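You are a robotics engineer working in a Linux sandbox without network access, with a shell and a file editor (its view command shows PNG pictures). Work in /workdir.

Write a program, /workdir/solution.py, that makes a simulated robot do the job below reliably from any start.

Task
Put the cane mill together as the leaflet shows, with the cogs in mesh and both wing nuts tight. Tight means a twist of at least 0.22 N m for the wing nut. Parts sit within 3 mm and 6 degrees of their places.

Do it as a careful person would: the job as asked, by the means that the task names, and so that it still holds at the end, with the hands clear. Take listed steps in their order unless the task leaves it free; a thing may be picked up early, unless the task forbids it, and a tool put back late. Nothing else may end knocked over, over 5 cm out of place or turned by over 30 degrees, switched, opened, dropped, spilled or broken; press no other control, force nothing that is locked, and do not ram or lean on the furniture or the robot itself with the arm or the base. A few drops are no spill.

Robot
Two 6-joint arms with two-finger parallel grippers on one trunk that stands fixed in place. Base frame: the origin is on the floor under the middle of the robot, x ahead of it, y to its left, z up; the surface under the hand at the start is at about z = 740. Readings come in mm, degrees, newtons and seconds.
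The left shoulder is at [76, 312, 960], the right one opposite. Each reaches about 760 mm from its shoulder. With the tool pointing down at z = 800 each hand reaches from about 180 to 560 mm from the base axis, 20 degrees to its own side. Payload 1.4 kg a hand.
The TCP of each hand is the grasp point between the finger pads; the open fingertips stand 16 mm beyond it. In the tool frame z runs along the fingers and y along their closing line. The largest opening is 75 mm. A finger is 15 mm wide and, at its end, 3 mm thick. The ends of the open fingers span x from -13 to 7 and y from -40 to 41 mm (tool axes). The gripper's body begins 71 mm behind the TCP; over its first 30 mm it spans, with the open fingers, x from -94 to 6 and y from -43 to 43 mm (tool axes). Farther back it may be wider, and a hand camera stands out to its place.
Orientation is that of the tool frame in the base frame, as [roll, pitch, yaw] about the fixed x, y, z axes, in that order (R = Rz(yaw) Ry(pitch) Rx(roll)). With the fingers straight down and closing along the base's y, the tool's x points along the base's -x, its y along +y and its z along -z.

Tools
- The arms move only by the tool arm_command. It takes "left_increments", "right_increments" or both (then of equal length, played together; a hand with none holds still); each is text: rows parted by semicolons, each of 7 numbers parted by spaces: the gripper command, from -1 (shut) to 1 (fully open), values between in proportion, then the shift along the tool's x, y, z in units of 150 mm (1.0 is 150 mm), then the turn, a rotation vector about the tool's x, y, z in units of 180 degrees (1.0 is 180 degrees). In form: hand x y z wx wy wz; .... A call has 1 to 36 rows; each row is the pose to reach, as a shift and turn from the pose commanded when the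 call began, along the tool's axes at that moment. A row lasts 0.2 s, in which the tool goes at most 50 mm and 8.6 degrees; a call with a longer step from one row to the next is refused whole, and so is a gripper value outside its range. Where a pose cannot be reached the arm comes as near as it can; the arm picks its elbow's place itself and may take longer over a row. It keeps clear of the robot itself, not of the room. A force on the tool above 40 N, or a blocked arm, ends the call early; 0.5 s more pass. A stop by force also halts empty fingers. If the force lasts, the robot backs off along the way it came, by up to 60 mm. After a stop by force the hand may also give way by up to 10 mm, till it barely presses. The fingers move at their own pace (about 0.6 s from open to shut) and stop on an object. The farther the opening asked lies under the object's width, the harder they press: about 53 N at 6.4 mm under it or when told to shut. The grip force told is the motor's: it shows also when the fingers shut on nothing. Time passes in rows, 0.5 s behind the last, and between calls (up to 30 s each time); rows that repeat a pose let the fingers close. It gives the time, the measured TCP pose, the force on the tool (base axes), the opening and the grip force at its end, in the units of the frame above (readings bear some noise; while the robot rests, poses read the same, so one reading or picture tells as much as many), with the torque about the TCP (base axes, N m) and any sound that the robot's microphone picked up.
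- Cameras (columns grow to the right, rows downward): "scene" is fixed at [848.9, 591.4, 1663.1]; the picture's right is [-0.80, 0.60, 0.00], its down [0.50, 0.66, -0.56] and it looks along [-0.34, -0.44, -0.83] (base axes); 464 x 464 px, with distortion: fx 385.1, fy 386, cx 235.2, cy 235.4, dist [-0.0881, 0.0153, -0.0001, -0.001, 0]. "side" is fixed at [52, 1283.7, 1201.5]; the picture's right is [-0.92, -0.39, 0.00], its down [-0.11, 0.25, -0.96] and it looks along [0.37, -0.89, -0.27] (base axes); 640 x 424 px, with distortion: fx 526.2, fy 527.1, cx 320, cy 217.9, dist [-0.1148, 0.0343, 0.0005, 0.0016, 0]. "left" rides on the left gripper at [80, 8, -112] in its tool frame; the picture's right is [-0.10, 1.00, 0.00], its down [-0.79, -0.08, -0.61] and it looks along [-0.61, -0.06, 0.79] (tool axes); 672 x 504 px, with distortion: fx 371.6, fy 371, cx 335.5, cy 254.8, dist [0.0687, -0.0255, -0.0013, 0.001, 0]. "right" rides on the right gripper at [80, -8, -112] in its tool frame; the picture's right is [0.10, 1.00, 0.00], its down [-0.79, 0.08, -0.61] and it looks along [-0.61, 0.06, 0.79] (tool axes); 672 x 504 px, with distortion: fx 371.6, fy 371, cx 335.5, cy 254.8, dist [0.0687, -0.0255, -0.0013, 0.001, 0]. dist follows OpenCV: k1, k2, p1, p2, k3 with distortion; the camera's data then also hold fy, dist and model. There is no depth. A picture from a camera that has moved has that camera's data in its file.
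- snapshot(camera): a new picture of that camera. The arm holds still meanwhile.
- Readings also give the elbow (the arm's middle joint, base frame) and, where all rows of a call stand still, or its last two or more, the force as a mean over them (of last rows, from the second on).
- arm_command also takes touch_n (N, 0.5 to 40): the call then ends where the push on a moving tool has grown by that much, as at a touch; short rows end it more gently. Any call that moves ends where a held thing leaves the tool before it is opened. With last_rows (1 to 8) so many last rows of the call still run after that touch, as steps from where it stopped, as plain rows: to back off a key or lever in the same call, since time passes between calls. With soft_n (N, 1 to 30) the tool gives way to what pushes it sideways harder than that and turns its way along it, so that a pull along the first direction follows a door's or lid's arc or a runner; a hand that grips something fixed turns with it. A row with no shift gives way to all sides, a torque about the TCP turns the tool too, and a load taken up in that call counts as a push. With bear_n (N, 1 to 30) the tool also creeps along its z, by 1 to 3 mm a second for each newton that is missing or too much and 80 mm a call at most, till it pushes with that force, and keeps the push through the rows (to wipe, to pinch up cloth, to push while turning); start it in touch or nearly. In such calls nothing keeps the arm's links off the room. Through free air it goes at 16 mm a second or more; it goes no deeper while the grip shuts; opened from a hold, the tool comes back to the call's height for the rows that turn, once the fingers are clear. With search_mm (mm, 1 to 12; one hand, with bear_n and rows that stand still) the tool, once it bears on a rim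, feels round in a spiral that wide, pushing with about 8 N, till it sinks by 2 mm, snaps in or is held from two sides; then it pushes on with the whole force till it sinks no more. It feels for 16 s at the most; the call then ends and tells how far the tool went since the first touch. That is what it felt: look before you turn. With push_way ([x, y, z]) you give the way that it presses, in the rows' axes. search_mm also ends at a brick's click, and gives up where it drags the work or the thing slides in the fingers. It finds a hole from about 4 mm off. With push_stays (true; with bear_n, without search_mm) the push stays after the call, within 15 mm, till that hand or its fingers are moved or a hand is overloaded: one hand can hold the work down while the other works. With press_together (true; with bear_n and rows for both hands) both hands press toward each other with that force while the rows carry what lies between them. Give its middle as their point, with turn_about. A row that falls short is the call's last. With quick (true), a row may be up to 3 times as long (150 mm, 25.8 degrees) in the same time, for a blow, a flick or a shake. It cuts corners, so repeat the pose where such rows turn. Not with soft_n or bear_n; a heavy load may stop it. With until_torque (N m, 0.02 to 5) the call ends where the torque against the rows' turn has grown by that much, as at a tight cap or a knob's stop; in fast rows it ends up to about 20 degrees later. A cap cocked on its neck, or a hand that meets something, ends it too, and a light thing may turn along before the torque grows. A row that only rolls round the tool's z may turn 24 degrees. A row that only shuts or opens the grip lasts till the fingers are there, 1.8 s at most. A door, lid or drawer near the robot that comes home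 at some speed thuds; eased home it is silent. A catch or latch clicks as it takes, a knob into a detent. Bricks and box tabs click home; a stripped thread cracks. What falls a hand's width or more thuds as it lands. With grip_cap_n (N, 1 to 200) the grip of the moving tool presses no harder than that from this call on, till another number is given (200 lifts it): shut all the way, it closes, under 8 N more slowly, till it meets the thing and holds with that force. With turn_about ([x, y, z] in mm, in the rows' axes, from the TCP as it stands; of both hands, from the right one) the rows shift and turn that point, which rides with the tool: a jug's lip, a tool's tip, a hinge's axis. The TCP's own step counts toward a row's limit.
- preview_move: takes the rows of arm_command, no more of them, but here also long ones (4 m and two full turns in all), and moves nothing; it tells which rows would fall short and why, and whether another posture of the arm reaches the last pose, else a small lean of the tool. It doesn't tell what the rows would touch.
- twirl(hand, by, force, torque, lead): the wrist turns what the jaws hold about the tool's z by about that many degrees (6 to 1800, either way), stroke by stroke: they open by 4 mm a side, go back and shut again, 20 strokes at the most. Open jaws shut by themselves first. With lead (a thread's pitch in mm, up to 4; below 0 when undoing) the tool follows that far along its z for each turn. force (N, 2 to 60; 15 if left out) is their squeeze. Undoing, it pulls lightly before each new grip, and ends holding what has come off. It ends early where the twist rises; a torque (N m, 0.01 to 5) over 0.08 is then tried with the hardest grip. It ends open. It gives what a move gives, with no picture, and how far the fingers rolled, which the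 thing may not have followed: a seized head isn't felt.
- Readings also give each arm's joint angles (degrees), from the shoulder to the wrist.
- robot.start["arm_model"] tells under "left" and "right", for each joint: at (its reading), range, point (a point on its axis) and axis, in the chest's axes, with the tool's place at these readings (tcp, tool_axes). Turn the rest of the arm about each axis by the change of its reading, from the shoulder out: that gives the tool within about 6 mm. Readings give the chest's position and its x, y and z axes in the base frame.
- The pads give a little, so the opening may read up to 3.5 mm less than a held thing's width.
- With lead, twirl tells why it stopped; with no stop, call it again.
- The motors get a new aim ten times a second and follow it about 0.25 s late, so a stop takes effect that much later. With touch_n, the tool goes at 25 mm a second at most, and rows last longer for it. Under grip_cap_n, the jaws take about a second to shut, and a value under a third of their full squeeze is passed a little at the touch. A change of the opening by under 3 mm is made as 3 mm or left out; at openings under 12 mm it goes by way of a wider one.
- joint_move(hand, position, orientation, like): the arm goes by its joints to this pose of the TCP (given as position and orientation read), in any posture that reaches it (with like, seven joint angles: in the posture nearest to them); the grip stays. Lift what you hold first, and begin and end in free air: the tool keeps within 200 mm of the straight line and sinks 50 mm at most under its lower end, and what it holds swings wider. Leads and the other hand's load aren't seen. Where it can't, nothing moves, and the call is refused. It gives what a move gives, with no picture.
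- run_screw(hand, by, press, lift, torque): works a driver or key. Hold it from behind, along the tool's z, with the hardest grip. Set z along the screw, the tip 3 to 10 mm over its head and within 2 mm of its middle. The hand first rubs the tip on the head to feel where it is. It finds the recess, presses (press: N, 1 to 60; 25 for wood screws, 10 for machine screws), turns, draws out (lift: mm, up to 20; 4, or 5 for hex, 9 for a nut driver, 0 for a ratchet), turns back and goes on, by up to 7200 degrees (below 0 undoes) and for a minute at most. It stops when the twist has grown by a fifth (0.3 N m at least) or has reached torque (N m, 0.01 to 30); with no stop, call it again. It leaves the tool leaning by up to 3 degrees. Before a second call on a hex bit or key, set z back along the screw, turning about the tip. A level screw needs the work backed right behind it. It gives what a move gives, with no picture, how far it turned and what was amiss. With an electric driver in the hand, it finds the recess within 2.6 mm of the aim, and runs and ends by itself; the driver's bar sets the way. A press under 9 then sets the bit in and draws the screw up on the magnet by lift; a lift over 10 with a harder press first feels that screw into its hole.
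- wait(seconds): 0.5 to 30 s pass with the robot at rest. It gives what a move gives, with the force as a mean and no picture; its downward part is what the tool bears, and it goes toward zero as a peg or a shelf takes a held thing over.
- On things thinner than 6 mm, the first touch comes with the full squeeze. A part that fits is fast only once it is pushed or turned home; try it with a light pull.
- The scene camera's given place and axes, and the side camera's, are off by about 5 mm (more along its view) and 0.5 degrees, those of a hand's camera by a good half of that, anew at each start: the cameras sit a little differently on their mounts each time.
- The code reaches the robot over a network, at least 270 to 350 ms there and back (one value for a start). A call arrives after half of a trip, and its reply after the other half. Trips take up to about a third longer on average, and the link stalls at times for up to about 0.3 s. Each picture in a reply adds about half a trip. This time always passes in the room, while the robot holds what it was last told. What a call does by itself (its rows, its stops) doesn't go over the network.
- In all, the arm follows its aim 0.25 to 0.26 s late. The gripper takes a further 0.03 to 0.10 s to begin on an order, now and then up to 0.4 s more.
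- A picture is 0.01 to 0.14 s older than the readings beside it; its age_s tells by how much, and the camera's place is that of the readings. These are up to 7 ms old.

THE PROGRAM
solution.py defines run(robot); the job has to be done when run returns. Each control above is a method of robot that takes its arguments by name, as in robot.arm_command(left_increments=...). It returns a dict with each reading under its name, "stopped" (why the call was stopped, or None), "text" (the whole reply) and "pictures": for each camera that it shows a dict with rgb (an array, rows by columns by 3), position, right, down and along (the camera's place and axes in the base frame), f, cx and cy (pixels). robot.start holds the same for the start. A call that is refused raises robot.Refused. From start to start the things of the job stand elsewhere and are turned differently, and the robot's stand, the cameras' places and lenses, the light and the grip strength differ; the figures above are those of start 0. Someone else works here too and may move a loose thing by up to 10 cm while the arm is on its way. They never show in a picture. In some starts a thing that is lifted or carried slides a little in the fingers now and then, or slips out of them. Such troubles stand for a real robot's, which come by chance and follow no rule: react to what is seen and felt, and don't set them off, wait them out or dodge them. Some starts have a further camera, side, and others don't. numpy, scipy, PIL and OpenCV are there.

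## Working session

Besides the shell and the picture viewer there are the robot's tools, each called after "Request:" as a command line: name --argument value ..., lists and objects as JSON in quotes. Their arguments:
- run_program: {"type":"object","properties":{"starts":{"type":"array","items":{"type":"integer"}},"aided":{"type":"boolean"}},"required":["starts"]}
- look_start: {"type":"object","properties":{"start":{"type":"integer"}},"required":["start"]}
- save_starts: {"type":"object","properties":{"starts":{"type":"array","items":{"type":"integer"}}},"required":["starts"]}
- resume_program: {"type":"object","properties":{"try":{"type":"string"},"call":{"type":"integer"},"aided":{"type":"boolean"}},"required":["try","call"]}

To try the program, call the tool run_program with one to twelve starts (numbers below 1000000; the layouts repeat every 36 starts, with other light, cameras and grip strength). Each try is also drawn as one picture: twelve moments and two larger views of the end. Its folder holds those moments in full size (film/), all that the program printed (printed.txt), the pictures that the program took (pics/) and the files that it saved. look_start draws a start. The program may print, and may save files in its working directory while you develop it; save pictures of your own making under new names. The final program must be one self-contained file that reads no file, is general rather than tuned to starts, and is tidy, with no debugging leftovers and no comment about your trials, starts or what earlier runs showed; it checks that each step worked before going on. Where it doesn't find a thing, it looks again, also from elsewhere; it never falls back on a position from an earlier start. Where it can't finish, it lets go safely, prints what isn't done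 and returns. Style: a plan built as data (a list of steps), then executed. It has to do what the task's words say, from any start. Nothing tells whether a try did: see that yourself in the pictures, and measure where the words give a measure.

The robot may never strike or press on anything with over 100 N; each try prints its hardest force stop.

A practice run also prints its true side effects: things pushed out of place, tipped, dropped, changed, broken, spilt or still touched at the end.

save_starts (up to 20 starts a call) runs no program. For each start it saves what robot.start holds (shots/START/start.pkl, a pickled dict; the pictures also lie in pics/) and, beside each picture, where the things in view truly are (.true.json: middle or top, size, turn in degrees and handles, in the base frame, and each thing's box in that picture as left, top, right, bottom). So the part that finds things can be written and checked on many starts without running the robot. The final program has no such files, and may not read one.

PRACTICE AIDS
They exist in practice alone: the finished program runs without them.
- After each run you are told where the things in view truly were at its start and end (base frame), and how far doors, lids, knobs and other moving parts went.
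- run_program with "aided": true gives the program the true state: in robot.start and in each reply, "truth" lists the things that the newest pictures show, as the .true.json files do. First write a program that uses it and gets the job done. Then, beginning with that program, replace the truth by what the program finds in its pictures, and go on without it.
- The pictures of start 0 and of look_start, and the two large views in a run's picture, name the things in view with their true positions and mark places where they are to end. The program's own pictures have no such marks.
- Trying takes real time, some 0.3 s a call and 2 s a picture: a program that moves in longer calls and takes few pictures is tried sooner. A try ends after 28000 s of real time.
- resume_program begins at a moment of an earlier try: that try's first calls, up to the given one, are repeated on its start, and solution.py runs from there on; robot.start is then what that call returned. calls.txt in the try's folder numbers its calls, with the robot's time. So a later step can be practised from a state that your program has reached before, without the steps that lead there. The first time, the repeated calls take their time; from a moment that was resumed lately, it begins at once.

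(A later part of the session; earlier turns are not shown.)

```bash
cd /workdir; ls -la . src dev runs | head -150; wc -l src/*
```

```text
.:
total 36
drwxr-xr-x  8 agent agent 4096 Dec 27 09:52 .
drwxr-xr-x 22 root  root  4096 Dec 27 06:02 ..
drwxr-xr-x  4 agent agent 4096 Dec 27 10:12 dev
drwxr-xr-x  2 agent agent 4096 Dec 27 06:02 pics
drwxr-xr-x 65 agent agent 4096 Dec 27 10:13 runs
drwxr-xr-x 38 agent agent 4096 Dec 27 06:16 shots
-rw-r--r--  1 agent agent 1724 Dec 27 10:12 solution.py
drwxr-xr-x  2 agent agent 4096 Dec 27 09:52 src
drwxr-xr-x  3 agent agent 4096 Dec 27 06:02 start0

dev:
total 112620
drwxr-xr-x 4 agent agent     4096 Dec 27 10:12 .
drwxr-xr-x 8 agent agent     4096 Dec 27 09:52 ..
-rw-r--r-- 1 agent agent    16379 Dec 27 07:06 S5.pkl
drwxr-xr-x 2 agent agent     4096 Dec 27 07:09 __pycache__
-rw-r--r-- 1 agent agent      759 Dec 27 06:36 an1.py
-rw-r--r-- 1 agent agent      468 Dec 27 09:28 an2.py
-rw-r--r-- 1 agent agent     1671 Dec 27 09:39 an3.py
-rw-r--r-- 1 agent agent     9954 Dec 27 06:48 bed.pkl
-rw-r--r-- 1 agent agent     1722 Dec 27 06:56 beds0.pkl
-rw-r--r-- 1 agent agent  1163453 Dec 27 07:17 col.pkl
-rw-r--r-- 1 agent agent      260 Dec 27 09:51 ed.py
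-rw-r--r-- 1 agent agent     1084 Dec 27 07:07 fake.py
-rw-r--r-- 1 agent agent     2440 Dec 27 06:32 fitarm.py
-rw-r--r-- 1 agent agent     1491 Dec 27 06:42 fitbed.py
-rw-r--r-- 1 agent agent     1473 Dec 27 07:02 fitfinger.py
-rw-r--r-- 1 agent agent      579 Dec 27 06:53 fitfinger0.py
-rw-r--r-- 1 agent agent     1160 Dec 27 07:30 fitnut.py
-rw-r--r-- 1 agent agent     1838 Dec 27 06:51 fitparts.py
-rw-r--r-- 1 agent agent     1530 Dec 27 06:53 fitparts2.py
-rw-r--r-- 1 agent agent     1621 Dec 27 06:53 fitparts3.py
-rw-r--r-- 1 agent agent     1462 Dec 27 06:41 frame5.py
-rw-r--r-- 1 agent agent     4944 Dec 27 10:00 harness.py
-rw-r--r-- 1 agent agent     1978 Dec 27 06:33 kin0.py
-rw-r--r-- 1 agent agent      482 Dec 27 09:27 lg.py
-rw-r--r-- 1 agent agent     4881 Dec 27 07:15 lib.py
-rw-r--r-- 1 agent agent  1045997 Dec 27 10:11 m0.png
-rw-r--r-- 1 agent agent    93758 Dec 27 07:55 m1.png
-rw-r--r-- 1 agent agent  7086065 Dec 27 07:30 m2.png
-rw-r--r-- 1 agent agent      630 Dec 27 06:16 mont.py
-rw-r--r-- 1 agent agent     4034 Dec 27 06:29 sba.py
drwxr-xr-x 2 agent agent     4096 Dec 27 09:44 src_v1
-rw-r--r-- 1 agent agent      673 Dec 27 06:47 t1.py
-rw-r--r-- 1 agent agent     1027 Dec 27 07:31 t2.py
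-rw-r--r-- 1 agent agent      760 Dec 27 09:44 t3.py
-rw-r--r-- 1 agent agent     1643 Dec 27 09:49 t4.py
-rw-r--r-- 1 agent agent     1318 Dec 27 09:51 t5.py
-rw-r--r-- 1 agent agent      691 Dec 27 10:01 t6.py
-rw-r--r-- 1 agent agent      864 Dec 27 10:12 t7.py
-rw-r--r-- 1 agent agent 52868216 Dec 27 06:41 views5.pkl
-rw-r--r-- 1 agent agent 52868182 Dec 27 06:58 views5t.pkl
-rw-r--r-- 1 agent agent      632 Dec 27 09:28 vw.py
-rw-r--r-- 1 agent agent     1551 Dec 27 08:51 x1.py
-rw-r--r-- 1 agent agent     2978 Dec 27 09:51 x2.py
-rw-r--r-- 1 agent agent     1784 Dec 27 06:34 xp.py

runs:
total 260
drwxr-xr-x 65 agent agent 4096 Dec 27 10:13 .
drwxr-xr-x  8 agent agent 4096 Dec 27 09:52 ..
drwxr-xr-x  3 agent agent 4096 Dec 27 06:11 002_start1
drwxr-xr-x  4 agent agent 4096 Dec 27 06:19 004_start0
drwxr-xr-x  4 agent agent 4096 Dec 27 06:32 005_start0
drwxr-xr-x  4 agent agent 4096 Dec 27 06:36 006_start0
drwxr-xr-x  4 agent agent 4096 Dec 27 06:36 006_start2
drwxr-xr-x  4 agent agent 4096 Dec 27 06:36 006_start3
drwxr-xr-x  4 agent agent 4096 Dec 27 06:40 007_start0
drwxr-xr-x  4 agent agent 4096 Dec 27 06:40 007_start2
drwxr-xr-x  4 agent agent 4096 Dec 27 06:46 008_start0
drwxr-xr-x  4 agent agent 4096 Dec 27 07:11 009_start1
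drwxr-xr-x  4 agent agent 4096 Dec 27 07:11 009_start10
drwxr-xr-x  4 agent agent 4096 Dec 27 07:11 009_start11
drwxr-xr-x  4 agent agent 4096 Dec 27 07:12 009_start12
drwxr-xr-x  4 agent agent 4096 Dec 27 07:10 009_start14
drwxr-xr-x  4 agent agent 4096 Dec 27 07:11 009_start2
drwxr-xr-x  4 agent agent 4096 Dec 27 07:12 009_start22
drwxr-xr-x  4 agent agent 4096 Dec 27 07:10 009_start25
drwxr-xr-x  4 agent agent 4096 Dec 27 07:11 009_start3
drwxr-xr-x  4 agent agent 4096 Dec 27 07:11 009_start35
drwxr-xr-x  4 agent agent 4096 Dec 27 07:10 009_start4
drwxr-xr-x  4 agent agent 4096 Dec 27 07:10 009_start7
drwxr-xr-x  4 agent agent 4096 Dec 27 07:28 010_start13
drwxr-xr-x  4 agent agent 4096 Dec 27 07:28 010_start24
drwxr-xr-x  4 agent agent 4096 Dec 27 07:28 010_start30
drwxr-xr-x  4 agent agent 4096 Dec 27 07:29 010_start33
drwxr-xr-x  4 agent agent 4096 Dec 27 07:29 010_start4
drwxr-xr-x  4 agent agent 4096 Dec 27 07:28 010_start7
drwxr-xr-x  4 agent agent 4096 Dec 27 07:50 011_start24
drwxr-xr-x  4 agent agent 4096 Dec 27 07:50 011_start33
drwxr-xr-x  4 agent agent 4096 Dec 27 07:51 011_start4
drwxr-xr-x  4 agent agent 4096 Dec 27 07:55 012_start24
drwxr-xr-x  4 agent agent 4096 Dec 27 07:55 012_start4
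drwxr-xr-x  4 agent agent 4096 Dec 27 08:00 013_start24
drwxr-xr-x  4 agent agent 4096 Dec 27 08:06 013_start4
drwxr-xr-x  4 agent agent 4096 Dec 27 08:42 014_start4
drwxr-xr-x  4 agent agent 4096 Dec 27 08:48 015_start4
drwxr-xr-x  4 agent agent 4096 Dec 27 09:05 016_start13
drwxr-xr-x  4 agent agent 4096 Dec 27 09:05 016_start30
drwxr-xr-x  4 agent agent 4096 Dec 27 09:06 016_start33
drwxr-xr-x  4 agent agent 4096 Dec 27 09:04 016_start4
drwxr-xr-x  4 agent agent 4096 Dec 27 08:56 016_start7
drwxr-xr-x  4 agent agent 4096 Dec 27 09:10 017_start4
drwxr-xr-x  4 agent agent 4096 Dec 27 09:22 018_start13
drwxr-xr-x  4 agent agent 4096 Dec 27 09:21 018_start24
drwxr-xr-x  4 agent agent 4096 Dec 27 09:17 018_start30
drwxr-xr-x  4 agent agent 4096 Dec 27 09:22 018_start33
drwxr-xr-x  4 agent agent 4096 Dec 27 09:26 018_start4
drwxr-xr-x  4 agent agent 4096 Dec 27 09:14 018_start7
drwxr-xr-x  4 agent agent 4096 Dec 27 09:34 019_start33
drwxr-xr-x  4 agent agent 4096 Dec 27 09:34 019_start4
drwxr-xr-x  4 agent agent 4096 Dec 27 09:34 019_start7
drwxr-xr-x  4 agent agent 4096 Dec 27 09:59 020_start13
drwxr-xr-x  4 agent agent 4096 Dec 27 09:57 020_start2
drwxr-xr-x  4 agent agent 4096 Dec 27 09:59 020_start30
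drwxr-xr-x  4 agent agent 4096 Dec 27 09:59 020_start33
drwxr-xr-x  4 agent agent 4096 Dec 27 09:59 020_start4
drwxr-xr-x  4 agent agent 4096 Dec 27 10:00 020_start9
drwxr-xr-x  4 agent agent 4096 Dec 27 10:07 021_start13
drwxr-xr-x  4 agent agent 4096 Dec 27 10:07 021_start30
drwxr-xr-x  4 agent agent 4096 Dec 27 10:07 021_start33
drwxr-xr-x  4 agent agent 4096 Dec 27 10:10 021_start4
drwxr-xr-x  4 agent agent 4096 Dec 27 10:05 021_start9
drwxr-xr-x  4 agent agent 4096 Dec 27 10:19 022_start33

src:
total 120
drwxr-xr-x 2 agent agent  4096 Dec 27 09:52 .
drwxr-xr-x 8 agent agent  4096 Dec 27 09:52 ..
-rw-r--r-- 1 agent agent  2786 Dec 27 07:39 a_head.py
-rw-r--r-- 1 agent agent  8339 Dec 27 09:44 b_solids.py
-rw-r--r-- 1 agent agent  5849 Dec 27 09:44 c_models.py
-rw-r--r-- 1 agent agent  9587 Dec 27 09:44 d_vision.py
-rw-r--r-- 1 agent agent  5066 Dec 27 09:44 e_fit.py
-rw-r--r-- 1 agent agent 16766 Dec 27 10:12 f_arm.py
-rw-r--r-- 1 agent agent  4903 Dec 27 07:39 g_find.py
-rw-r--r-- 1 agent agent 11481 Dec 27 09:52 h_cell.py
-rw-r--r-- 1 agent agent  7135 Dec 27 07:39 i_survey.py
-rw-r--r-- 1 agent agent  5676 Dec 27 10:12 j_grasp.py
-rw-r--r-- 1 agent agent  5150 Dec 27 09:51 k_put.py
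-rw-r--r-- 1 agent agent  1539 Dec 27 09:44 y_plan.py
  100 src/a_head.py
  163 src/b_solids.py
  108 src/c_models.py
  186 src/d_vision.py
   96 src/e_fit.py
  302 src/f_arm.py
   81 src/g_find.py
  212 src/h_cell.py
  140 src/i_survey.py
  127 src/j_grasp.py
  109 src/k_put.py
   25 src/y_plan.py
 1649 total
```

```bash
cd /workdir; cat src/a_head.py src/b_solids.py src/c_models.py
```

```text
"""Assembles the cane mill with two arms, guided by the hand cameras.

Every part has a small solid model. Fitting the models' edges to pictures gives the places of
the parts and, against the fixed bed, the errors of the arms. Lengths are mm, angles degrees.
"""
import functools
import itertools
from typing import NamedTuple

import cv2
import numpy as np
from scipy.linalg import block_diag
from scipy.optimize import least_squares
from scipy.spatial import ConvexHull
from scipy.spatial.transform import Rotation

cv2.setNumThreads(1)

# ---------------------------------------------------------------------------------- geometry

UP = np.array([0.0, 0.0, 1.0])


def vec(*values):
    return np.array(values, float)


def norm(v):
    return float(np.linalg.norm(v))


def wrap(angle, period=360.0):
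    return (angle + period / 2) % period - period / 2


def rot_x(angle):
    c, s = np.cos(np.radians(angle)), np.sin(np.radians(angle))
    return np.array([[1.0, 0, 0], [0, c, -s], [0, s, c]])


def rot_y(angle):
    c, s = np.cos(np.radians(angle)), np.sin(np.radians(angle))
    return np.array([[c, 0, s], [0, 1.0, 0], [-s, 0, c]])


def rot_z(angle):
    c, s = np.cos(np.radians(angle)), np.sin(np.radians(angle))
    return np.array([[c, -s, 0], [s, c, 0], [0, 0, 1.0]])


def turn(rotation_vector):
    return cv2.Rodrigues(np.radians(np.asarray(rotation_vector, float)))[0]


def turn_of(matrix):
    return Rotation.from_matrix(matrix).as_rotvec(degrees=True)


class Pose:
    """A place p and axes R; pose @ other chains two poses, pose(points) carries points."""

    def __init__(self, p=(0, 0, 0), R=np.eye(3)):
        self.p, self.R = np.array(p, float), np.array(R, float)

    def __matmul__(self, other):
        return Pose(self.p + self.R @ other.p, self.R @ other.R)

    def __call__(self, points):
        return np.asarray(points, float) @ self.R.T + self.p

    def inv(self):
        return Pose(-self.R.T @ self.p, self.R.T)

    def shifted(self, shift):
        return Pose(self.p + shift, self.R)

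    def nudged(self, step):
        """Shifted by step[:3] and turned about its own place by step[3:], in the outer axes."""
        return Pose(self.p + step[:3], turn(step[3:]) @ self.R)

    def minus(self, other):
        """The step that nudges other into this pose."""
        return np.r_[self.p - other.p, turn_of(self.R @ other.R.T)]

    def turned_about(self, point, matrix):
        return Pose(point + matrix @ (self.p - point), matrix @ self.R)

    @property
    def yaw(self):
        return float(np.degrees(np.arctan2(self.R[1, 0], self.R[0, 0])))

    @property
    def tilt(self):
        return float(np.degrees(np.arccos(np.clip(self.R[2, 2], -1, 1))))


def upright(x, y, z, yaw=0.0):
    return Pose((x, y, z), rot_z(yaw))


# ------------------------------------------------------------------------------ solid models

def spread(count):
    return (np.arange(count) + 0.5) / count


class Block:
    """A convex solid with flat faces. Edges that lie lower than floor are not looked for."""

    def __init__(self, corners, weight=1.0, floor=-np.inf, step=3.0):
        self.corners = np.array(corners, float)
        planes = ConvexHull(self.corners).equations
        self.planes = planes[np.unique(np.round(planes, 4) + 0.0, axis=0, return_index=True)[1]]
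        on = np.abs(self.corners @ self.planes[:, :3].T + self.planes[:, 3]) < 1e-3
        points, tangents, faces = [np.zeros((0, 3))], [np.zeros((0, 3))], [np.zeros((0, 2), int)]
        for i, j in itertools.combinations(range(len(self.corners)), 2):
            shared = np.flatnonzero(on[i] & on[j])
            a, b = self.corners[i], self.corners[j]
            if weight and len(shared) >= 2 and max(a[2], b[2]) > floor:
                count = max(1, int(norm(b - a) / step + 0.37))
                points.append(a + np.outer(spread(count), b - a))
                tangents.append(np.tile((b - a) / norm(b - a), (count, 1)))
                faces.append(np.tile(shared[:2], (count, 1)))
        self.points, self.tangents = np.vstack(points), np.vstack(tangents)
        self.faces, self.weight = np.vstack(faces), weight

    def edges(self, eye):
        facing = self.planes[:, :3] @ eye + self.planes[:, 3] > 0
        fronts = facing[self.faces].sum(1)
        return self.points, self.tangents, self.weight * np.choose(fronts, [0.0, 1.0, 0.6])


class Rim:
    """A level circle that shows as an edge and hides nothing, such as the mouth of a hole."""
    planes = corners = None

    def __init__(self, radius, z, at=(0, 0), weight=1.0, step=2.0, faces_up=True):
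        angles = 2 * np.pi * spread(int(np.clip(2 * np.pi * radius / step + 0.37, 10, 60)))
        self.outward = np.c_[np.cos(angles), np.sin(angles), 0 * angles]
        self.points = self.outward * radius + (*at, z)
        self.tangents = np.cross(UP, self.outward)
        self.weight, self.sense = weight, 1 if faces_up else -1

    def edges(self, eye):
        seen = self.sense * (eye[2] - self.points[0, 2]) > 0
        return self.points, self.tangents, np.full(len(self.points), self.weight * seen)


class Wire:
    """A bent line that shows as an edge from everywhere and hides nothing."""
    planes = corners = None

    def __init__(self, bends, weight=1.0, step=2.0):
        points, tangents = [], []
        for a, b in zip(np.array(bends[:-1], float), np.array(bends[1:], float)):
            count = max(2, int(norm(b - a) / step + 0.37))
            points.append(a + np.outer(spread(count), b - a))
            tangents.append(np.tile((b - a) / norm(b - a), (count, 1)))
        self.points, self.tangents, self.weight = np.vstack(points), np.vstack(tangents), weight

    def edges(self, eye):
        return self.points, self.tangents, np.full(len(self.points), self.weight)


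class Round:
    """An upright cylinder or cone; weights are those of its lower rim, outline and upper rim."""

    def __init__(self, radius, low, high, at=(0, 0), top_radius=None, weights=(0, 1, 1), step=2.5):
        self.radii = vec(radius, top_radius or radius)
        self.low, self.high, self.at, self.weights = low, high, vec(*at, 0), weights
        self.rims = [Rim(r, z, at, step=step) for r, z in zip(self.radii, (low, high))]
        self.slope = (self.radii[0] - self.radii[1]) / (high - low)
        self.levels = spread(max(1, int((high - low) / step + 0.37)))
        angles = 2 * np.pi * spread(12)
        ring = np.c_[np.cos(angles), np.sin(angles), 0 * angles]
        self.corners = np.vstack([self.at + ring * r + z * UP for r, z in zip(self.radii, (low, high))])
        normals = (ring + self.slope * UP) / np.hypot(1, self.slope)
        offsets = -np.einsum("ij,ij->i", normals, self.at + ring * radius * 0.966 + low * UP)
        self.planes = np.vstack([np.c_[normals, offsets], [0, 0, 1, -high], [0, 0, -1, low]])

    def edges(self, eye):
        found = []
        for rim, weight, sense in zip(self.rims, self.weights[::2], (-1, 1)):
            sight = eye - rim.points
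            wall = np.einsum("ij,ij->i", rim.outward + self.slope * UP, sight) > 0
            fronts = wall.astype(int) + (sense * sight[:, 2] > 0)
            found.append((rim.points, rim.tangents, weight * np.choose(fronts, [0.0, 1.0, 0.6])))
        sight = eye - self.at - self.low * UP
        cosine = (self.radii[0] - self.slope * sight[2]) / max(norm(sight[:2]), 1e-6)
        for sense in (-1, 1):
            angle = np.arctan2(sight[1], sight[0]) + sense * np.arccos(np.clip(cosine, -1, 1))
            out = vec(np.cos(angle), np.sin(angle), 0)
            a = self.at + out * self.radii[0] + self.low * UP
            b = self.at + out * self.radii[1] + self.high * UP
            count = len(self.levels)
            found.append((a + np.outer(self.levels, b - a), np.tile((b - a) / norm(b - a), (count, 1)),
                          np.full(count, self.weights[1] * (abs(cosine) < 1))))
        return [np.concatenate(column) for column in zip(*found)]


def box(xs, ys, zs, **options):
    return Block(list(itertools.product(xs, ys, zs)), **options)


class Model:
    """The shapes that make up one thing, in its own frame."""

    def __init__(self, *shapes):
        self.shapes = shapes
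        self.solids = [shape for shape in shapes if shape.planes is not None]
        self.corners = np.vstack([solid.corners for solid in self.solids])
        most = max(len(solid.planes) for solid in self.solids)
        self.planes = np.array([np.resize(solid.planes, (most, 4)) for solid in self.solids])
        self.middle = (self.corners.min(0) + self.corners.max(0)) / 2
        self.radius = np.linalg.norm(self.corners - self.middle, axis=1).max()

    def edges(self, eye):
        """Points, tangents and weights of the edges that face an eye."""
        return [np.concatenate(column) for column in zip(*(s.edges(eye) for s in self.shapes))]

    def hides(self, eye, points, grown=-0.25):
        """Which points lie in or behind this thing, seen from the eye."""
        rays = points - eye
        share = np.clip(rays @ (self.middle - eye) / np.einsum("ij,ij->i", rays, rays), 0, 1)
        hidden = np.linalg.norm(eye + rays * share[:, None] - self.middle, axis=1) < self.radius + 3
        if hidden.any():
            outside = (self.planes[..., :3] @ eye + self.planes[..., 3] - grown)[..., None]
            rate = self.planes[..., :3] @ rays[hidden].T
            cross = -outside / np.where(np.abs(rate) < 1e-9, 1e-9, rate)
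            enter = np.where(rate <= -1e-9, cross, 0).max(1)
            leave = np.where(rate > -1e-9, cross, 1).min(1)
            hidden[hidden] = (np.maximum(enter, 0) < np.minimum(leave, 1)).any(0)
        return hidden

    def gaps(self, points):
        """How far each point lies outside this thing (a little less near its corners)."""
        return (self.planes[..., :3] @ points.T + self.planes[..., 3:]).max(1).min(0)

    def body(self):
        """The biggest of the solids."""
        return Model(max(self.solids, key=lambda solid: np.ptp(solid.corners, axis=0).prod()))

    def paint(self):
        """Some points inside the body, whose colour in a picture stands for the thing's."""
        points = self.body.skin(self.body.radius / 6)
        return self.body.middle + 0.7 * (points[::len(points) // 80 + 1] - self.body.middle)

    @functools.lru_cache(None)
    def skin(self, step):
        """Points that cover the surface at about this spacing."""
        low, high = self.corners.min(0), self.corners.max(0)
        axes = [np.linspace(a, b, int((b - a) / step) + 2) for a, b in zip(low, high)]
        grid = np.stack(np.meshgrid(*axes), -1).reshape(-1, 3)
        heights = self.planes[..., :3] @ grid.T + self.planes[..., 3:]
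        solid = heights.max(1).argmin(0)
        heights = heights[solid, :, np.arange(len(grid))]
        gaps, normals = heights.max(1), self.planes[solid, heights.argmax(1), :3]
        points = (grid - normals * gaps[:, None])[np.abs(gaps) < 0.55 * step]
        return np.vstack([points[self.gaps(points) < 0.3], self.corners])


# ---------------------------------------------------------------------------------- the mill
# Each part's frame stands under its axis. The bed's lies on its top, in the middle hole, with
# x along the row of holes to the right and y away from the spout.

TABLE = 740.0
BED_HEIGHT = 34.0
HOLES, RODS, PEGS, RECESS = (-52, 0, 52), (-112, 112), ((3, -44), (49, -44)), (-46, -54)


def roller(*top):
    tooth = [(r, side * half, z) for r, half in ((21, 2.8), (28.8, 1.6)) for side in (-1, 1) for z in (72, 81)]
    tooth += [(r, 0, z) for r in (21, 28.8) for z in (69, 84)]
    teeth = [Block(tooth @ rot_z(30 * k).T, weight=0.15) for k in range(12)]
    return Model(Round(6, 1, 16, weights=(0.5, 1, 0)), Round(22, 16, 86, weights=(1, 1, 1)), *teeth, *top)


def wing_nut():
    outline = [(6, 1.5), (6, 10), (11.3, 19.2), (18, 20.8), (21.8, 16), (20.3, 8), (15, 3)]
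    wings = [Block([(side * x, y, z) for x, z in outline for y in (-2.2, 2.2)], weight=0.6, floor=11, step=1.5)
             for side in (-1, 1)]
    return Model(Round(8.2, 0, 11, weights=(0.2, 0.3, 1), step=1.5), Rim(4.45, 11, weight=2, step=1.5), *wings)


MODELS = {
    "bed": Model(box((-145, 145), (-82, 46), (-BED_HEIGHT, 0), floor=-1, step=5),
                 Rim(22.6, 0, RECESS, step=3), *[Rim(10.6, 0, (x, 0)) for x in HOLES],
                 *[Round(4, 0, 113.5, (x, 0), weights=(0, 0.5, 1), step=4) for x in RODS],
                 *[Round(2.5, 0, 10, at, weights=(0, 0, 0)) for at in PEGS]),
    "leaflet": Model(Block([(x, y, z) for x in (-218, 218) for y, z in ((-85, 0), (85, 0), (0, 285))], step=8)),
    "rack": Model(box((-118, 118), (-26, 26), (0, 22), floor=1, step=5)),
    "bush": Model(Round(10, 0, 12, weights=(0.5, 1, 0), step=2), Round(14, 12, 19, weights=(1, 1, 1), step=2),
                  Rim(7, 19, weight=0.4)),
    "side roller": roller(Round(6, 86, 113, weights=(0, 1, 0.5))),
    "drive roller": roller(Round(6, 86, 130, weights=(0, 1, 0)),
                           box((-4.3, 4.3), (-4.3, 4.3), (130, 146), floor=131, step=2)),
    "post": Model(box((-15, 15), (-15, 15), (0, 82)), Rim(4.8, 82)),
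    "beam": Model(box((-130, 130), (-22, 22), (0, 18), step=4),
                  *[Rim(10.6, 18, (x, 0)) for x in HOLES], *[Rim(4.7, 18, (x, 0)) for x in RODS]),
    "guide": Model(box((-33, 33), (-7, 7), (0, 62))),
    "strainer": Model(Round(22, 0, 24, weights=(0.4, 1, 1)), Rim(19.2, 24)),
    "crank": Model(box((-13, 13), (-13, 13), (0, 23), step=2), box((13, 128), (-8, 8), (0, 12)),
                   Round(4, 12, 43, (118, 0))),
    "grip": Model(Round(11.5, 0, 38, top_radius=13, weights=(0.5, 1, 0)),
                  Round(13, 38, 46, top_radius=9, weights=(1, 1, 1))),
    "wing nut": wing_nut(),
}

# The turn after which a thing is the same again; round things are left out.
PERIODS = {"bed": 360, "leaflet": 180, "rack": 180, "side roller": 30, "drive roller": 90, "post": 90,
           "beam": 180, "guide": 180, "crank": 360, "wing nut": 180}

WEIGHTS = {"side roller": 2.0, "drive roller": 2.1, "beam": 1.5, "post": 0.4, "crank": 0.6}      # newtons

# Ranges of redness, blueness and brightness, as logarithms against the bare table.
GREEN = (-0.9, -0.25), (-0.5, 0.15), (-3, 1)
WOOD = (0.1, 0.37), (-0.46, -0.16), (-1.5, 0.6)
IRON_RED = (0.33, 0.7), (-0.5, 0.08), (-3, 0)
COLOURS = {
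    "bed": GREEN, "beam": GREEN, "rack": WOOD, "post": WOOD, "side roller": IRON_RED, "drive roller": IRON_RED,
    "leaflet": ((-0.25, -0.02), (0.02, 0.3), (0.15, 2)),
    "bush": ((-0.05, 0.55), (-1.05, -0.46), (-2, 0.8)),
    "guide": ((0.08, 0.45), (-1.5, -0.8), (-1.3, 0.6)),
    "crank": ((0.6, 1.5), (-0.3, 0.25), (-2.2, 0.3)),
    "grip": ((0.1, 0.48), (-0.33, 0.08), (-3, -0.7)),
    "strainer": ((-0.22, 0.04), (-0.06, 0.25), (-2, -0.35)),
    "wing nut": ((-0.25, 0.12), (-0.2, 0.25), (-4, 2)),
}

# ---------------------------------------------------------------------------------- the hands
# A finger's sections are (z, least x, greatest x, thickness) in the tool's frame.

FINGER = ((15.5, -6, 6, 2.6), (6.7, -13, 6.6, 4.2), (-11.5, -29, 6.7, 7.4), (-31, -46, 7, 15),
          (-52, -78, 7, 24), (-71, -94, 7, 24))
FINGER_LINES = (((7.2, 2.7, 13.6), (7.3, 7.3, -12.7), (7.5, 9.6, -19.7), (7.6, 14.6, -31.7), (7.6, 23.4, -52.7)),
                ((-5.3, 0.25, 13.1), (-12.1, 0.1, 5.4), (-23.9, 0.55, -8.1), (-38.9, 1.55, -25.1)),
                ((6.4, 0.3, 14.1), (6.4, 1.7, 14.1)))
PALM = box((-94, 7), (-43, 43), (-101, -71), weight=0)
WRIST = Model(box((-85, 0), (-40, 40), (-210, -101), weight=0), box((0, 106), (-30, 30), (-140, -97), weight=0))
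FOREARM = Model(box((-60, 60), (-48, 48), (0, 300), weight=0))


@functools.lru_cache(None)
def hand_model(opening):
    return Model(PALM, *[Block([(x, side * (opening / 2 + y), z) for z, *xs, thickness in sections
                                for x in xs for y in (0, thickness)], weight=0)
                         for side in (-1, 1) for sections in (FINGER[:3], FINGER[2:])])


def finger_outline(opening):
    return Model(PALM, *[Wire([(x, side * (opening / 2 + y), z) for x, y, z in line], step=1.5)
                         for side in (-1, 1) for line in FINGER_LINES])


def beads(a, b, radius):
    """Balls (x, y, z, radius) that fill a rod from a to b."""
    count = int(norm(np.subtract(b, a)) / (0.7 * radius)) + 2
    return np.c_[np.linspace(a, b, count), np.full(count, radius)]


@functools.lru_cache(None)
def hand_balls(opening, side):
    fingers = Model(*hand_model(opening).solids[1:])
    fine, coarse = fingers.skin(4.5), hand_model(opening).skin(7.5)
    points = np.vstack([fine[fine[:, 2] > -20], coarse[coarse[:, 2] <= -20]])
    return np.vstack([np.c_[points, np.zeros(len(points))], beads((-44, 0, -125), (-44, 0, -170), 35),
                      beads((-10, 0, -125), (70, 8 * side, -122), 12), [(85, 8 * side, -118, 21)]])
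```

```bash
cd /workdir; cat src/d_vision.py src/e_fit.py
```

```text
# ---------------------------------------------------------------------------------- pictures

def sample(image, uv):
    """The image's values at the places uv (any shape that ends in 2)."""
    flat = np.asarray(uv, np.float32).reshape(-1, 2)
    width = 1024
    grid = np.resize(flat, (len(flat) // width + 1, width, 2))
    values = cv2.remap(image, grid, None, cv2.INTER_LINEAR, borderMode=cv2.BORDER_REPLICATE)
    return values.reshape(-1, *image.shape[2:])[:len(flat)].reshape(uv.shape[:-1] + image.shape[2:])


class View:
    """A picture, its lens and the pose of its camera (x right, y down, z along)."""

    def __init__(self, picture):
        self.rgb = np.asarray(picture["rgb"])
        self.focal = vec(picture["f"], picture.get("fy", picture["f"]))
        self.centre = vec(picture["cx"], picture["cy"])
        self.dist = np.array(picture.get("dist", np.zeros(5)), float)
        u, _, v = np.linalg.svd(np.array([picture["right"], picture["down"], picture["along"]], float).T)
        self.pose = Pose(picture["position"], u @ v)
        self.size = vec(*self.rgb.shape[1::-1])
        self.screens, self.table_tint = [], None

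    @property
    @functools.lru_cache(3)
    def light(self):
        return cv2.GaussianBlur(self.rgb.astype(np.float32) ** 2 / 255, (0, 0), 0.6)

    def project(self, points):
        """Pixels and depths of points."""
        local = (points - self.pose.p) @ self.pose.R
        depth = local[..., 2]
        x, y = np.moveaxis(np.clip(local[..., :2] / np.maximum(depth, 1)[..., None], -1.3, 1.3), -1, 0)
        k1, k2, p1, p2, k3 = self.dist
        r2 = x * x + y * y
        gain = 1 + r2 * (k1 + r2 * (k2 + r2 * k3))
        uv = np.stack([x * gain + 2 * p1 * x * y + p2 * (r2 + 2 * x * x),
                       y * gain + p1 * (r2 + 2 * y * y) + 2 * p2 * x * y], -1)
        return uv * self.focal + self.centre, depth

    def rays(self, uv):
        """Unit directions through pixels."""
        lens = np.array([[self.focal[0], 0, self.centre[0]], [0, self.focal[1], self.centre[1]], [0, 0, 1]])
        flat = cv2.undistortPoints(np.asarray(uv, float).reshape(-1, 1, 2), lens, self.dist)[:, 0]
        rays = np.c_[flat, np.ones(len(flat))] @ self.pose.R.T
        return rays / np.linalg.norm(rays, axis=1, keepdims=True)

    def on_level(self, uv, z):
        rays = self.rays(uv)
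        return self.pose.p + rays * ((z - self.pose.p[2]) / np.minimum(rays[:, 2], -1e-3))[:, None]

    def frames(self, points, margin=4):
        uv, depth = self.project(points)
        return (depth > 20) & (uv > margin).all(-1) & (uv < self.size - 1 - margin).all(-1)

    def shows(self, points, things=()):
        """Which points are in the picture and hidden neither by the things nor by a hand."""
        seen = self.frames(points)
        covers = [(thing.model, thing.pose, -0.25) for thing in things]
        for model, pose, grown in covers + [(m, self.pose @ p, g) for m, p, g in self.screens]:
            if seen.any():
                back = pose.inv()
                seen[seen] = ~model.hides(back(self.pose.p), back(points[seen]), grown)
        return seen

    def across(self, points, tangents):
        """Pixels of edge points, the edges' normals in the picture and the foreshortening."""
        uv, depth = self.project(points)
        along = self.project(points + 0.1 * tangents)[0] - uv
        length = np.maximum(np.linalg.norm(along, axis=-1, keepdims=True), 1e-9)
        return uv, along[..., ::-1] / length * (1, -1), length[..., 0] * depth * 10 / self.focal[0]

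    def edge_profiles(self, uv, normals, reach):
        """The strength of an edge at each half pixel within reach of the places uv."""
        offsets = np.arange(-reach - 1, reach + 1.01, 0.5)
        sideways = normals[:, ::-1] * (1, -1)
        grid = (uv[:, None, None] + offsets[:, None, None] * normals[:, None, None]
                + vec(-2, -1, 0, 1, 2)[:, None] * sideways[:, None, None])
        lines = sample(self.light, grid).mean(2)
        slope = (lines[:, 4:] - lines[:, :-4]) * 0.25 + (lines[:, 3:-1] - lines[:, 1:-3]) * 0.5
        colour = slope - slope.mean(2, keepdims=True)
        tone = np.sqrt(255 * lines.mean((1, 2)) + 64)[:, None]
        gain = 765 / (tone * np.sqrt(tone + 6))
        return offsets[2:-2], gain * np.sqrt((slope ** 2).mean(2) + 4 * (colour ** 2).mean(2))

    @functools.lru_cache(6)
    def edge_layers(self):
        """For six directions of the normal, how surely (up to 255) each pixel lies on an edge."""
        tone = np.sqrt(255 * cv2.blur(self.light.mean(2), (5, 5)) + 64)
        slopes = np.array([cv2.Sobel(self.light, -1, *order, ksize=3, scale=1 / 8) for order in ((1, 0), (0, 1))])
        slopes = 2 * slopes - slopes.mean(3, keepdims=True)
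        slopes *= (765 / (tone * np.sqrt(tone + 6)))[..., None]
        xx, xy, yy = ((slopes[i] * slopes[j]).mean(2) for i, j in ((0, 0), (0, 1), (1, 1)))
        layers = []
        for c, s in [rot_z(30 * k)[:2, 0].tolist() for k in range(6)]:
            across = c * c * xx + 2 * c * s * xy + s * s * yy
            layers.append(np.uint8(255 * (across / (xx + yy + 1e-3)) ** 2 * saturate(np.sqrt(np.abs(across)))))
        return layers

    @functools.lru_cache(4)
    def edge_maps(self, blur):
        """The same for an edge within blur pixels."""
        square = np.ones((2 * (blur // 2) + 1,) * 2, np.uint8)
        return np.array([cv2.GaussianBlur(cv2.dilate(layer, square), (0, 0), 0.5 * blur) for layer in self.edge_layers()])

    @functools.lru_cache(3)
    def tints(self):
        """Each pixel's redness, blueness and brightness, as logarithms against the bare table."""
        red, green, blue = cv2.split(0.5 * cv2.log(self.light + 0.25))
        tints = np.dstack([red - green, blue - green, green])
        if self.table_tint is None:
            spots = np.array(list(itertools.product(range(280, 840, 12), range(-560, 560, 12), [TABLE])), float)
            table = sample(tints, self.project(spots[self.shows(spots)])[0])
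            table = table[(np.abs(table[:, :2] - (0.08, -0.12)) < (0.16, 0.25)).all(1)]
            self.table_tint = np.median(table, axis=0) if len(table) > 20 else np.float32([0.08, -0.12, 2])
        return tints - self.table_tint

    @functools.lru_cache(6)
    def likeness(self, kind):
        """From 0 to 1, how much each pixel has the colour of this kind of thing."""
        inside = [np.minimum(tint - low, high - tint) / soft
                  for tint, (low, high), soft in zip(cv2.split(self.tints()), COLOURS[kind], (0.08, 0.08, 0.25))]
        return np.clip(0.5 + np.min(inside, 0), 0, 1) * (self.bores() if kind == "wing nut" else 1)

    def bores(self):
        """From 0 to 1, how surely each pixel is near a dark spot with bright pixels all round it."""
        tone, line = self.tints()[..., 2], np.ones((1, 23), np.uint8)
        slant = np.eye(17, dtype=np.uint8)
        closed = [cv2.morphologyEx(tone, cv2.MORPH_CLOSE, np.ascontiguousarray(element))
                  for element in (line, line.T, slant, slant[::-1])]
        depth = cv2.GaussianBlur(np.min(closed, 0) - tone, (0, 0), 1.0)
        return cv2.dilate(np.clip((depth - 0.35) / 0.4, 0, 1), cv2.getStructuringElement(cv2.MORPH_ELLIPSE, (15, 15)))


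class Thing:
    """A part or fixture: its kind, its model and where it is believed to be."""

    def __init__(self, kind, pose, model=None):
        self.kind, self.pose, self.model = kind, pose, model or MODELS[kind]
        self.seat = None        # once it is built in, the pose that it should have


def visible_edges(view, thing, scene):
    """The thing's edge points that the view shows, with tangents and weights, in its own frame."""
    points, tangents, weights = thing.model.edges(thing.pose.inv()(view.pose.p))
    keep = weights > 0
    others = [other for other in scene if other is not thing]
    keep[keep] = view.shows(thing.pose(points[keep]), [thing] + others)
    return points[keep], tangents[keep], weights[keep]


def visible_faces(view, thing, scene):
    """Points of the thing's body that the view shows, in its own frame."""
    points = thing.model.paint
    return points[view.shows(thing.pose(points), [other for other in scene if other is not thing])]


def saturate(strength):
    return strength ** 2 / (strength ** 2 + 4.0 ** 2)


def match_edges(view, points, tangents, reach):
    """For model edge points, the likeliest picture edge: normals, offsets and confidences."""
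    uv, normals, length = view.across(points, tangents)
    offsets, strength = view.edge_profiles(uv, normals, np.ceil(reach * 2 + 1))
    before, here, after = strength[:, :-2], strength[:, 1:-1], strength[:, 2:]
    peak = (here >= before) & (here > after)
    places = offsets[1:-1] + 0.25 * np.clip((before - after) / np.minimum(before - 2 * here + after, -1e-6), -1, 1)
    merit = peak * saturate(here) * here ** 0.25 * np.exp(-0.5 * (places / reach) ** 2)
    best = np.arange(len(uv)), merit.argmax(1)
    return uv, normals, places[best], peak[best] * saturate(here[best]) * np.minimum(1, 1.5 * length)


def edge_slopes(view, points, normals):
    """How many pixels each edge point moves across its edge per mm along the base's axes."""
    uv = view.project(points)[0]
    return np.stack([np.einsum("ij,ij->i", view.project(points + 0.05 * axis)[0] - uv, normals)
                     for axis in np.eye(3)], 1) / 0.05


def step_slopes(slopes, points, pivot):
    """The same for a step (shift, turn) of a pose at the pivot."""
    return np.c_[slopes, np.cross(points - pivot, slopes) * np.pi / 180]


# ----------------------------------------------------------------------------------- fitting

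def loose(*sigmas, axes=np.eye(3)):
    """The spread of a pose: how far it may shift along, and turn about, each of the axes."""
    return (np.kron(np.eye(2), axes) * sigmas)[:, np.flatnonzero(sigmas)]


def fit(views, things, scene, spreads, reaches, rider=None):
    """Moves the views and things that have a spread until the things' edges meet the pictures'.

    The rider is a thing in the hand of the first view: it moves along with that.
    Returns how much the pictures told about each of them, as an information matrix of its step.
    """
    starts = {owner: owner.pose for owner in spreads}
    columns = {owner: slice(6 * k, 6 * k + 6) for k, owner in enumerate(spreads)}
    basis = block_diag(*spreads.values())
    if rider:
        shifts, turns = np.split(basis[columns[views[0]]], 2)
        swings = np.cross(np.radians(turns), rider.pose.p - views[0].pose.p, axis=0)
        basis[columns[rider]] += np.vstack([shifts + swings, turns])
    amounts, edges = np.zeros(basis.shape[1]), {}
    for count, reach in enumerate(reaches):
        told, pull = np.zeros((len(basis), len(basis))), np.zeros(len(basis))
        for view, thing in itertools.product(views, things):
            if count % 3 == 0:
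                edges[view, thing] = visible_edges(view, thing, scene)
            points, tangents, weights = edges[view, thing]
            if len(points) < 4:
                continue
            points = thing.pose(points)
            _, normals, offsets, trust = match_edges(view, points, tangents @ thing.pose.R.T, reach)
            slopes, rates = edge_slopes(view, points, normals), np.zeros((len(points), len(basis)))
            for owner, sense in ((thing, 1), (view, -1)):
                if owner in spreads:
                    rates[:, columns[owner]] = sense * step_slopes(slopes, points, owner.pose.p)
            weights = weights * trust / (1 + (offsets / (0.6 * reach)) ** 2) ** 2 / 0.8 ** 2
            told += rates.T @ (rates * weights[:, None])
            pull += rates.T @ (weights * offsets)
        amounts += np.linalg.solve(basis.T @ told @ basis + np.eye(len(amounts)), basis.T @ pull - amounts)
        for owner in spreads:
            owner.pose = starts[owner].nudged((basis @ amounts)[columns[owner]])
    return {owner: told[part, part] for owner, part in columns.items()}


def edge_support(views, thing, scene):
    """The share of the thing's visible edges that the pictures confirm, and how many there are."""
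    met = total = 0.0
    for view in views:
        points, tangents, weights = visible_edges(view, thing, scene)
        if len(points):
            _, _, offsets, trust = match_edges(view, thing.pose(points), tangents @ thing.pose.R.T, 1.0)
            met += weights @ (trust * np.exp(-0.5 * (offsets / 0.8) ** 2))
            total += weights.sum()
    return met / (total + 3), total


def stepped_pixels(view, thing, points, steps):
    """Where points of the thing come to lie in the picture after each of the small steps."""
    points = thing.pose(points)
    pixels = view.project(points)[0]
    return [np.clip(pixels[:, k] + 0.5 + steps @ step_slopes(
        edge_slopes(view, points, np.eye(2)[[k] * len(points)]), points, thing.pose.p).T,
        0, view.size[k] - 1).astype(int) for k in (1, 0)]


def step_scores(views, thing, scene, steps, blur):
    """For each step of the thing, how well the pictures show its edges and its colour."""
    edges, colours, edge_count, colour_count = np.zeros(len(steps)), np.zeros(len(steps)), 3.0, 3.0
    for view in views:
        points, tangents, weights = visible_edges(view, thing, scene)
        if len(points) < 4:
            continue
        some = slice(None, None, len(points) // 120 + 1)
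        points, tangents, weights = points[some], tangents[some], weights[some] * some.step
        normals = view.across(thing.pose(points), tangents @ thing.pose.R.T)[1]
        layers = np.round(np.arctan2(normals[:, 1], normals[:, 0]) * 6 / np.pi).astype(int) % 6
        edges += view.edge_maps(blur)[(layers, *stepped_pixels(view, thing, points, steps))] @ weights
        edge_count += weights.sum()
        points = visible_faces(view, thing, scene)
        if len(points):
            colours += view.likeness(thing.kind)[tuple(stepped_pixels(view, thing, points, steps))].sum(1)
            colour_count += len(points)
    return edges / 255 / edge_count + 0.5 * colours / colour_count


def search(views, thing, scene, scope, blurs):
    """Tries many poses within the scope, more narrowly each round; returns the best score."""
    dice = np.random.default_rng(0)
    count = 60 * scope.shape[1] ** 2
    for blur in blurs:
        steps = np.vstack([np.zeros(6), dice.uniform(-1, 1, (count, scope.shape[1])) @ scope.T])
        scores = step_scores(views, thing, scene, steps * (blur / blurs[0]) ** 1.3, blur)
        thing.pose = thing.pose.nudged(steps[scores.argmax()] * (blur / blurs[0]) ** 1.3)
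    return scores.max()
```

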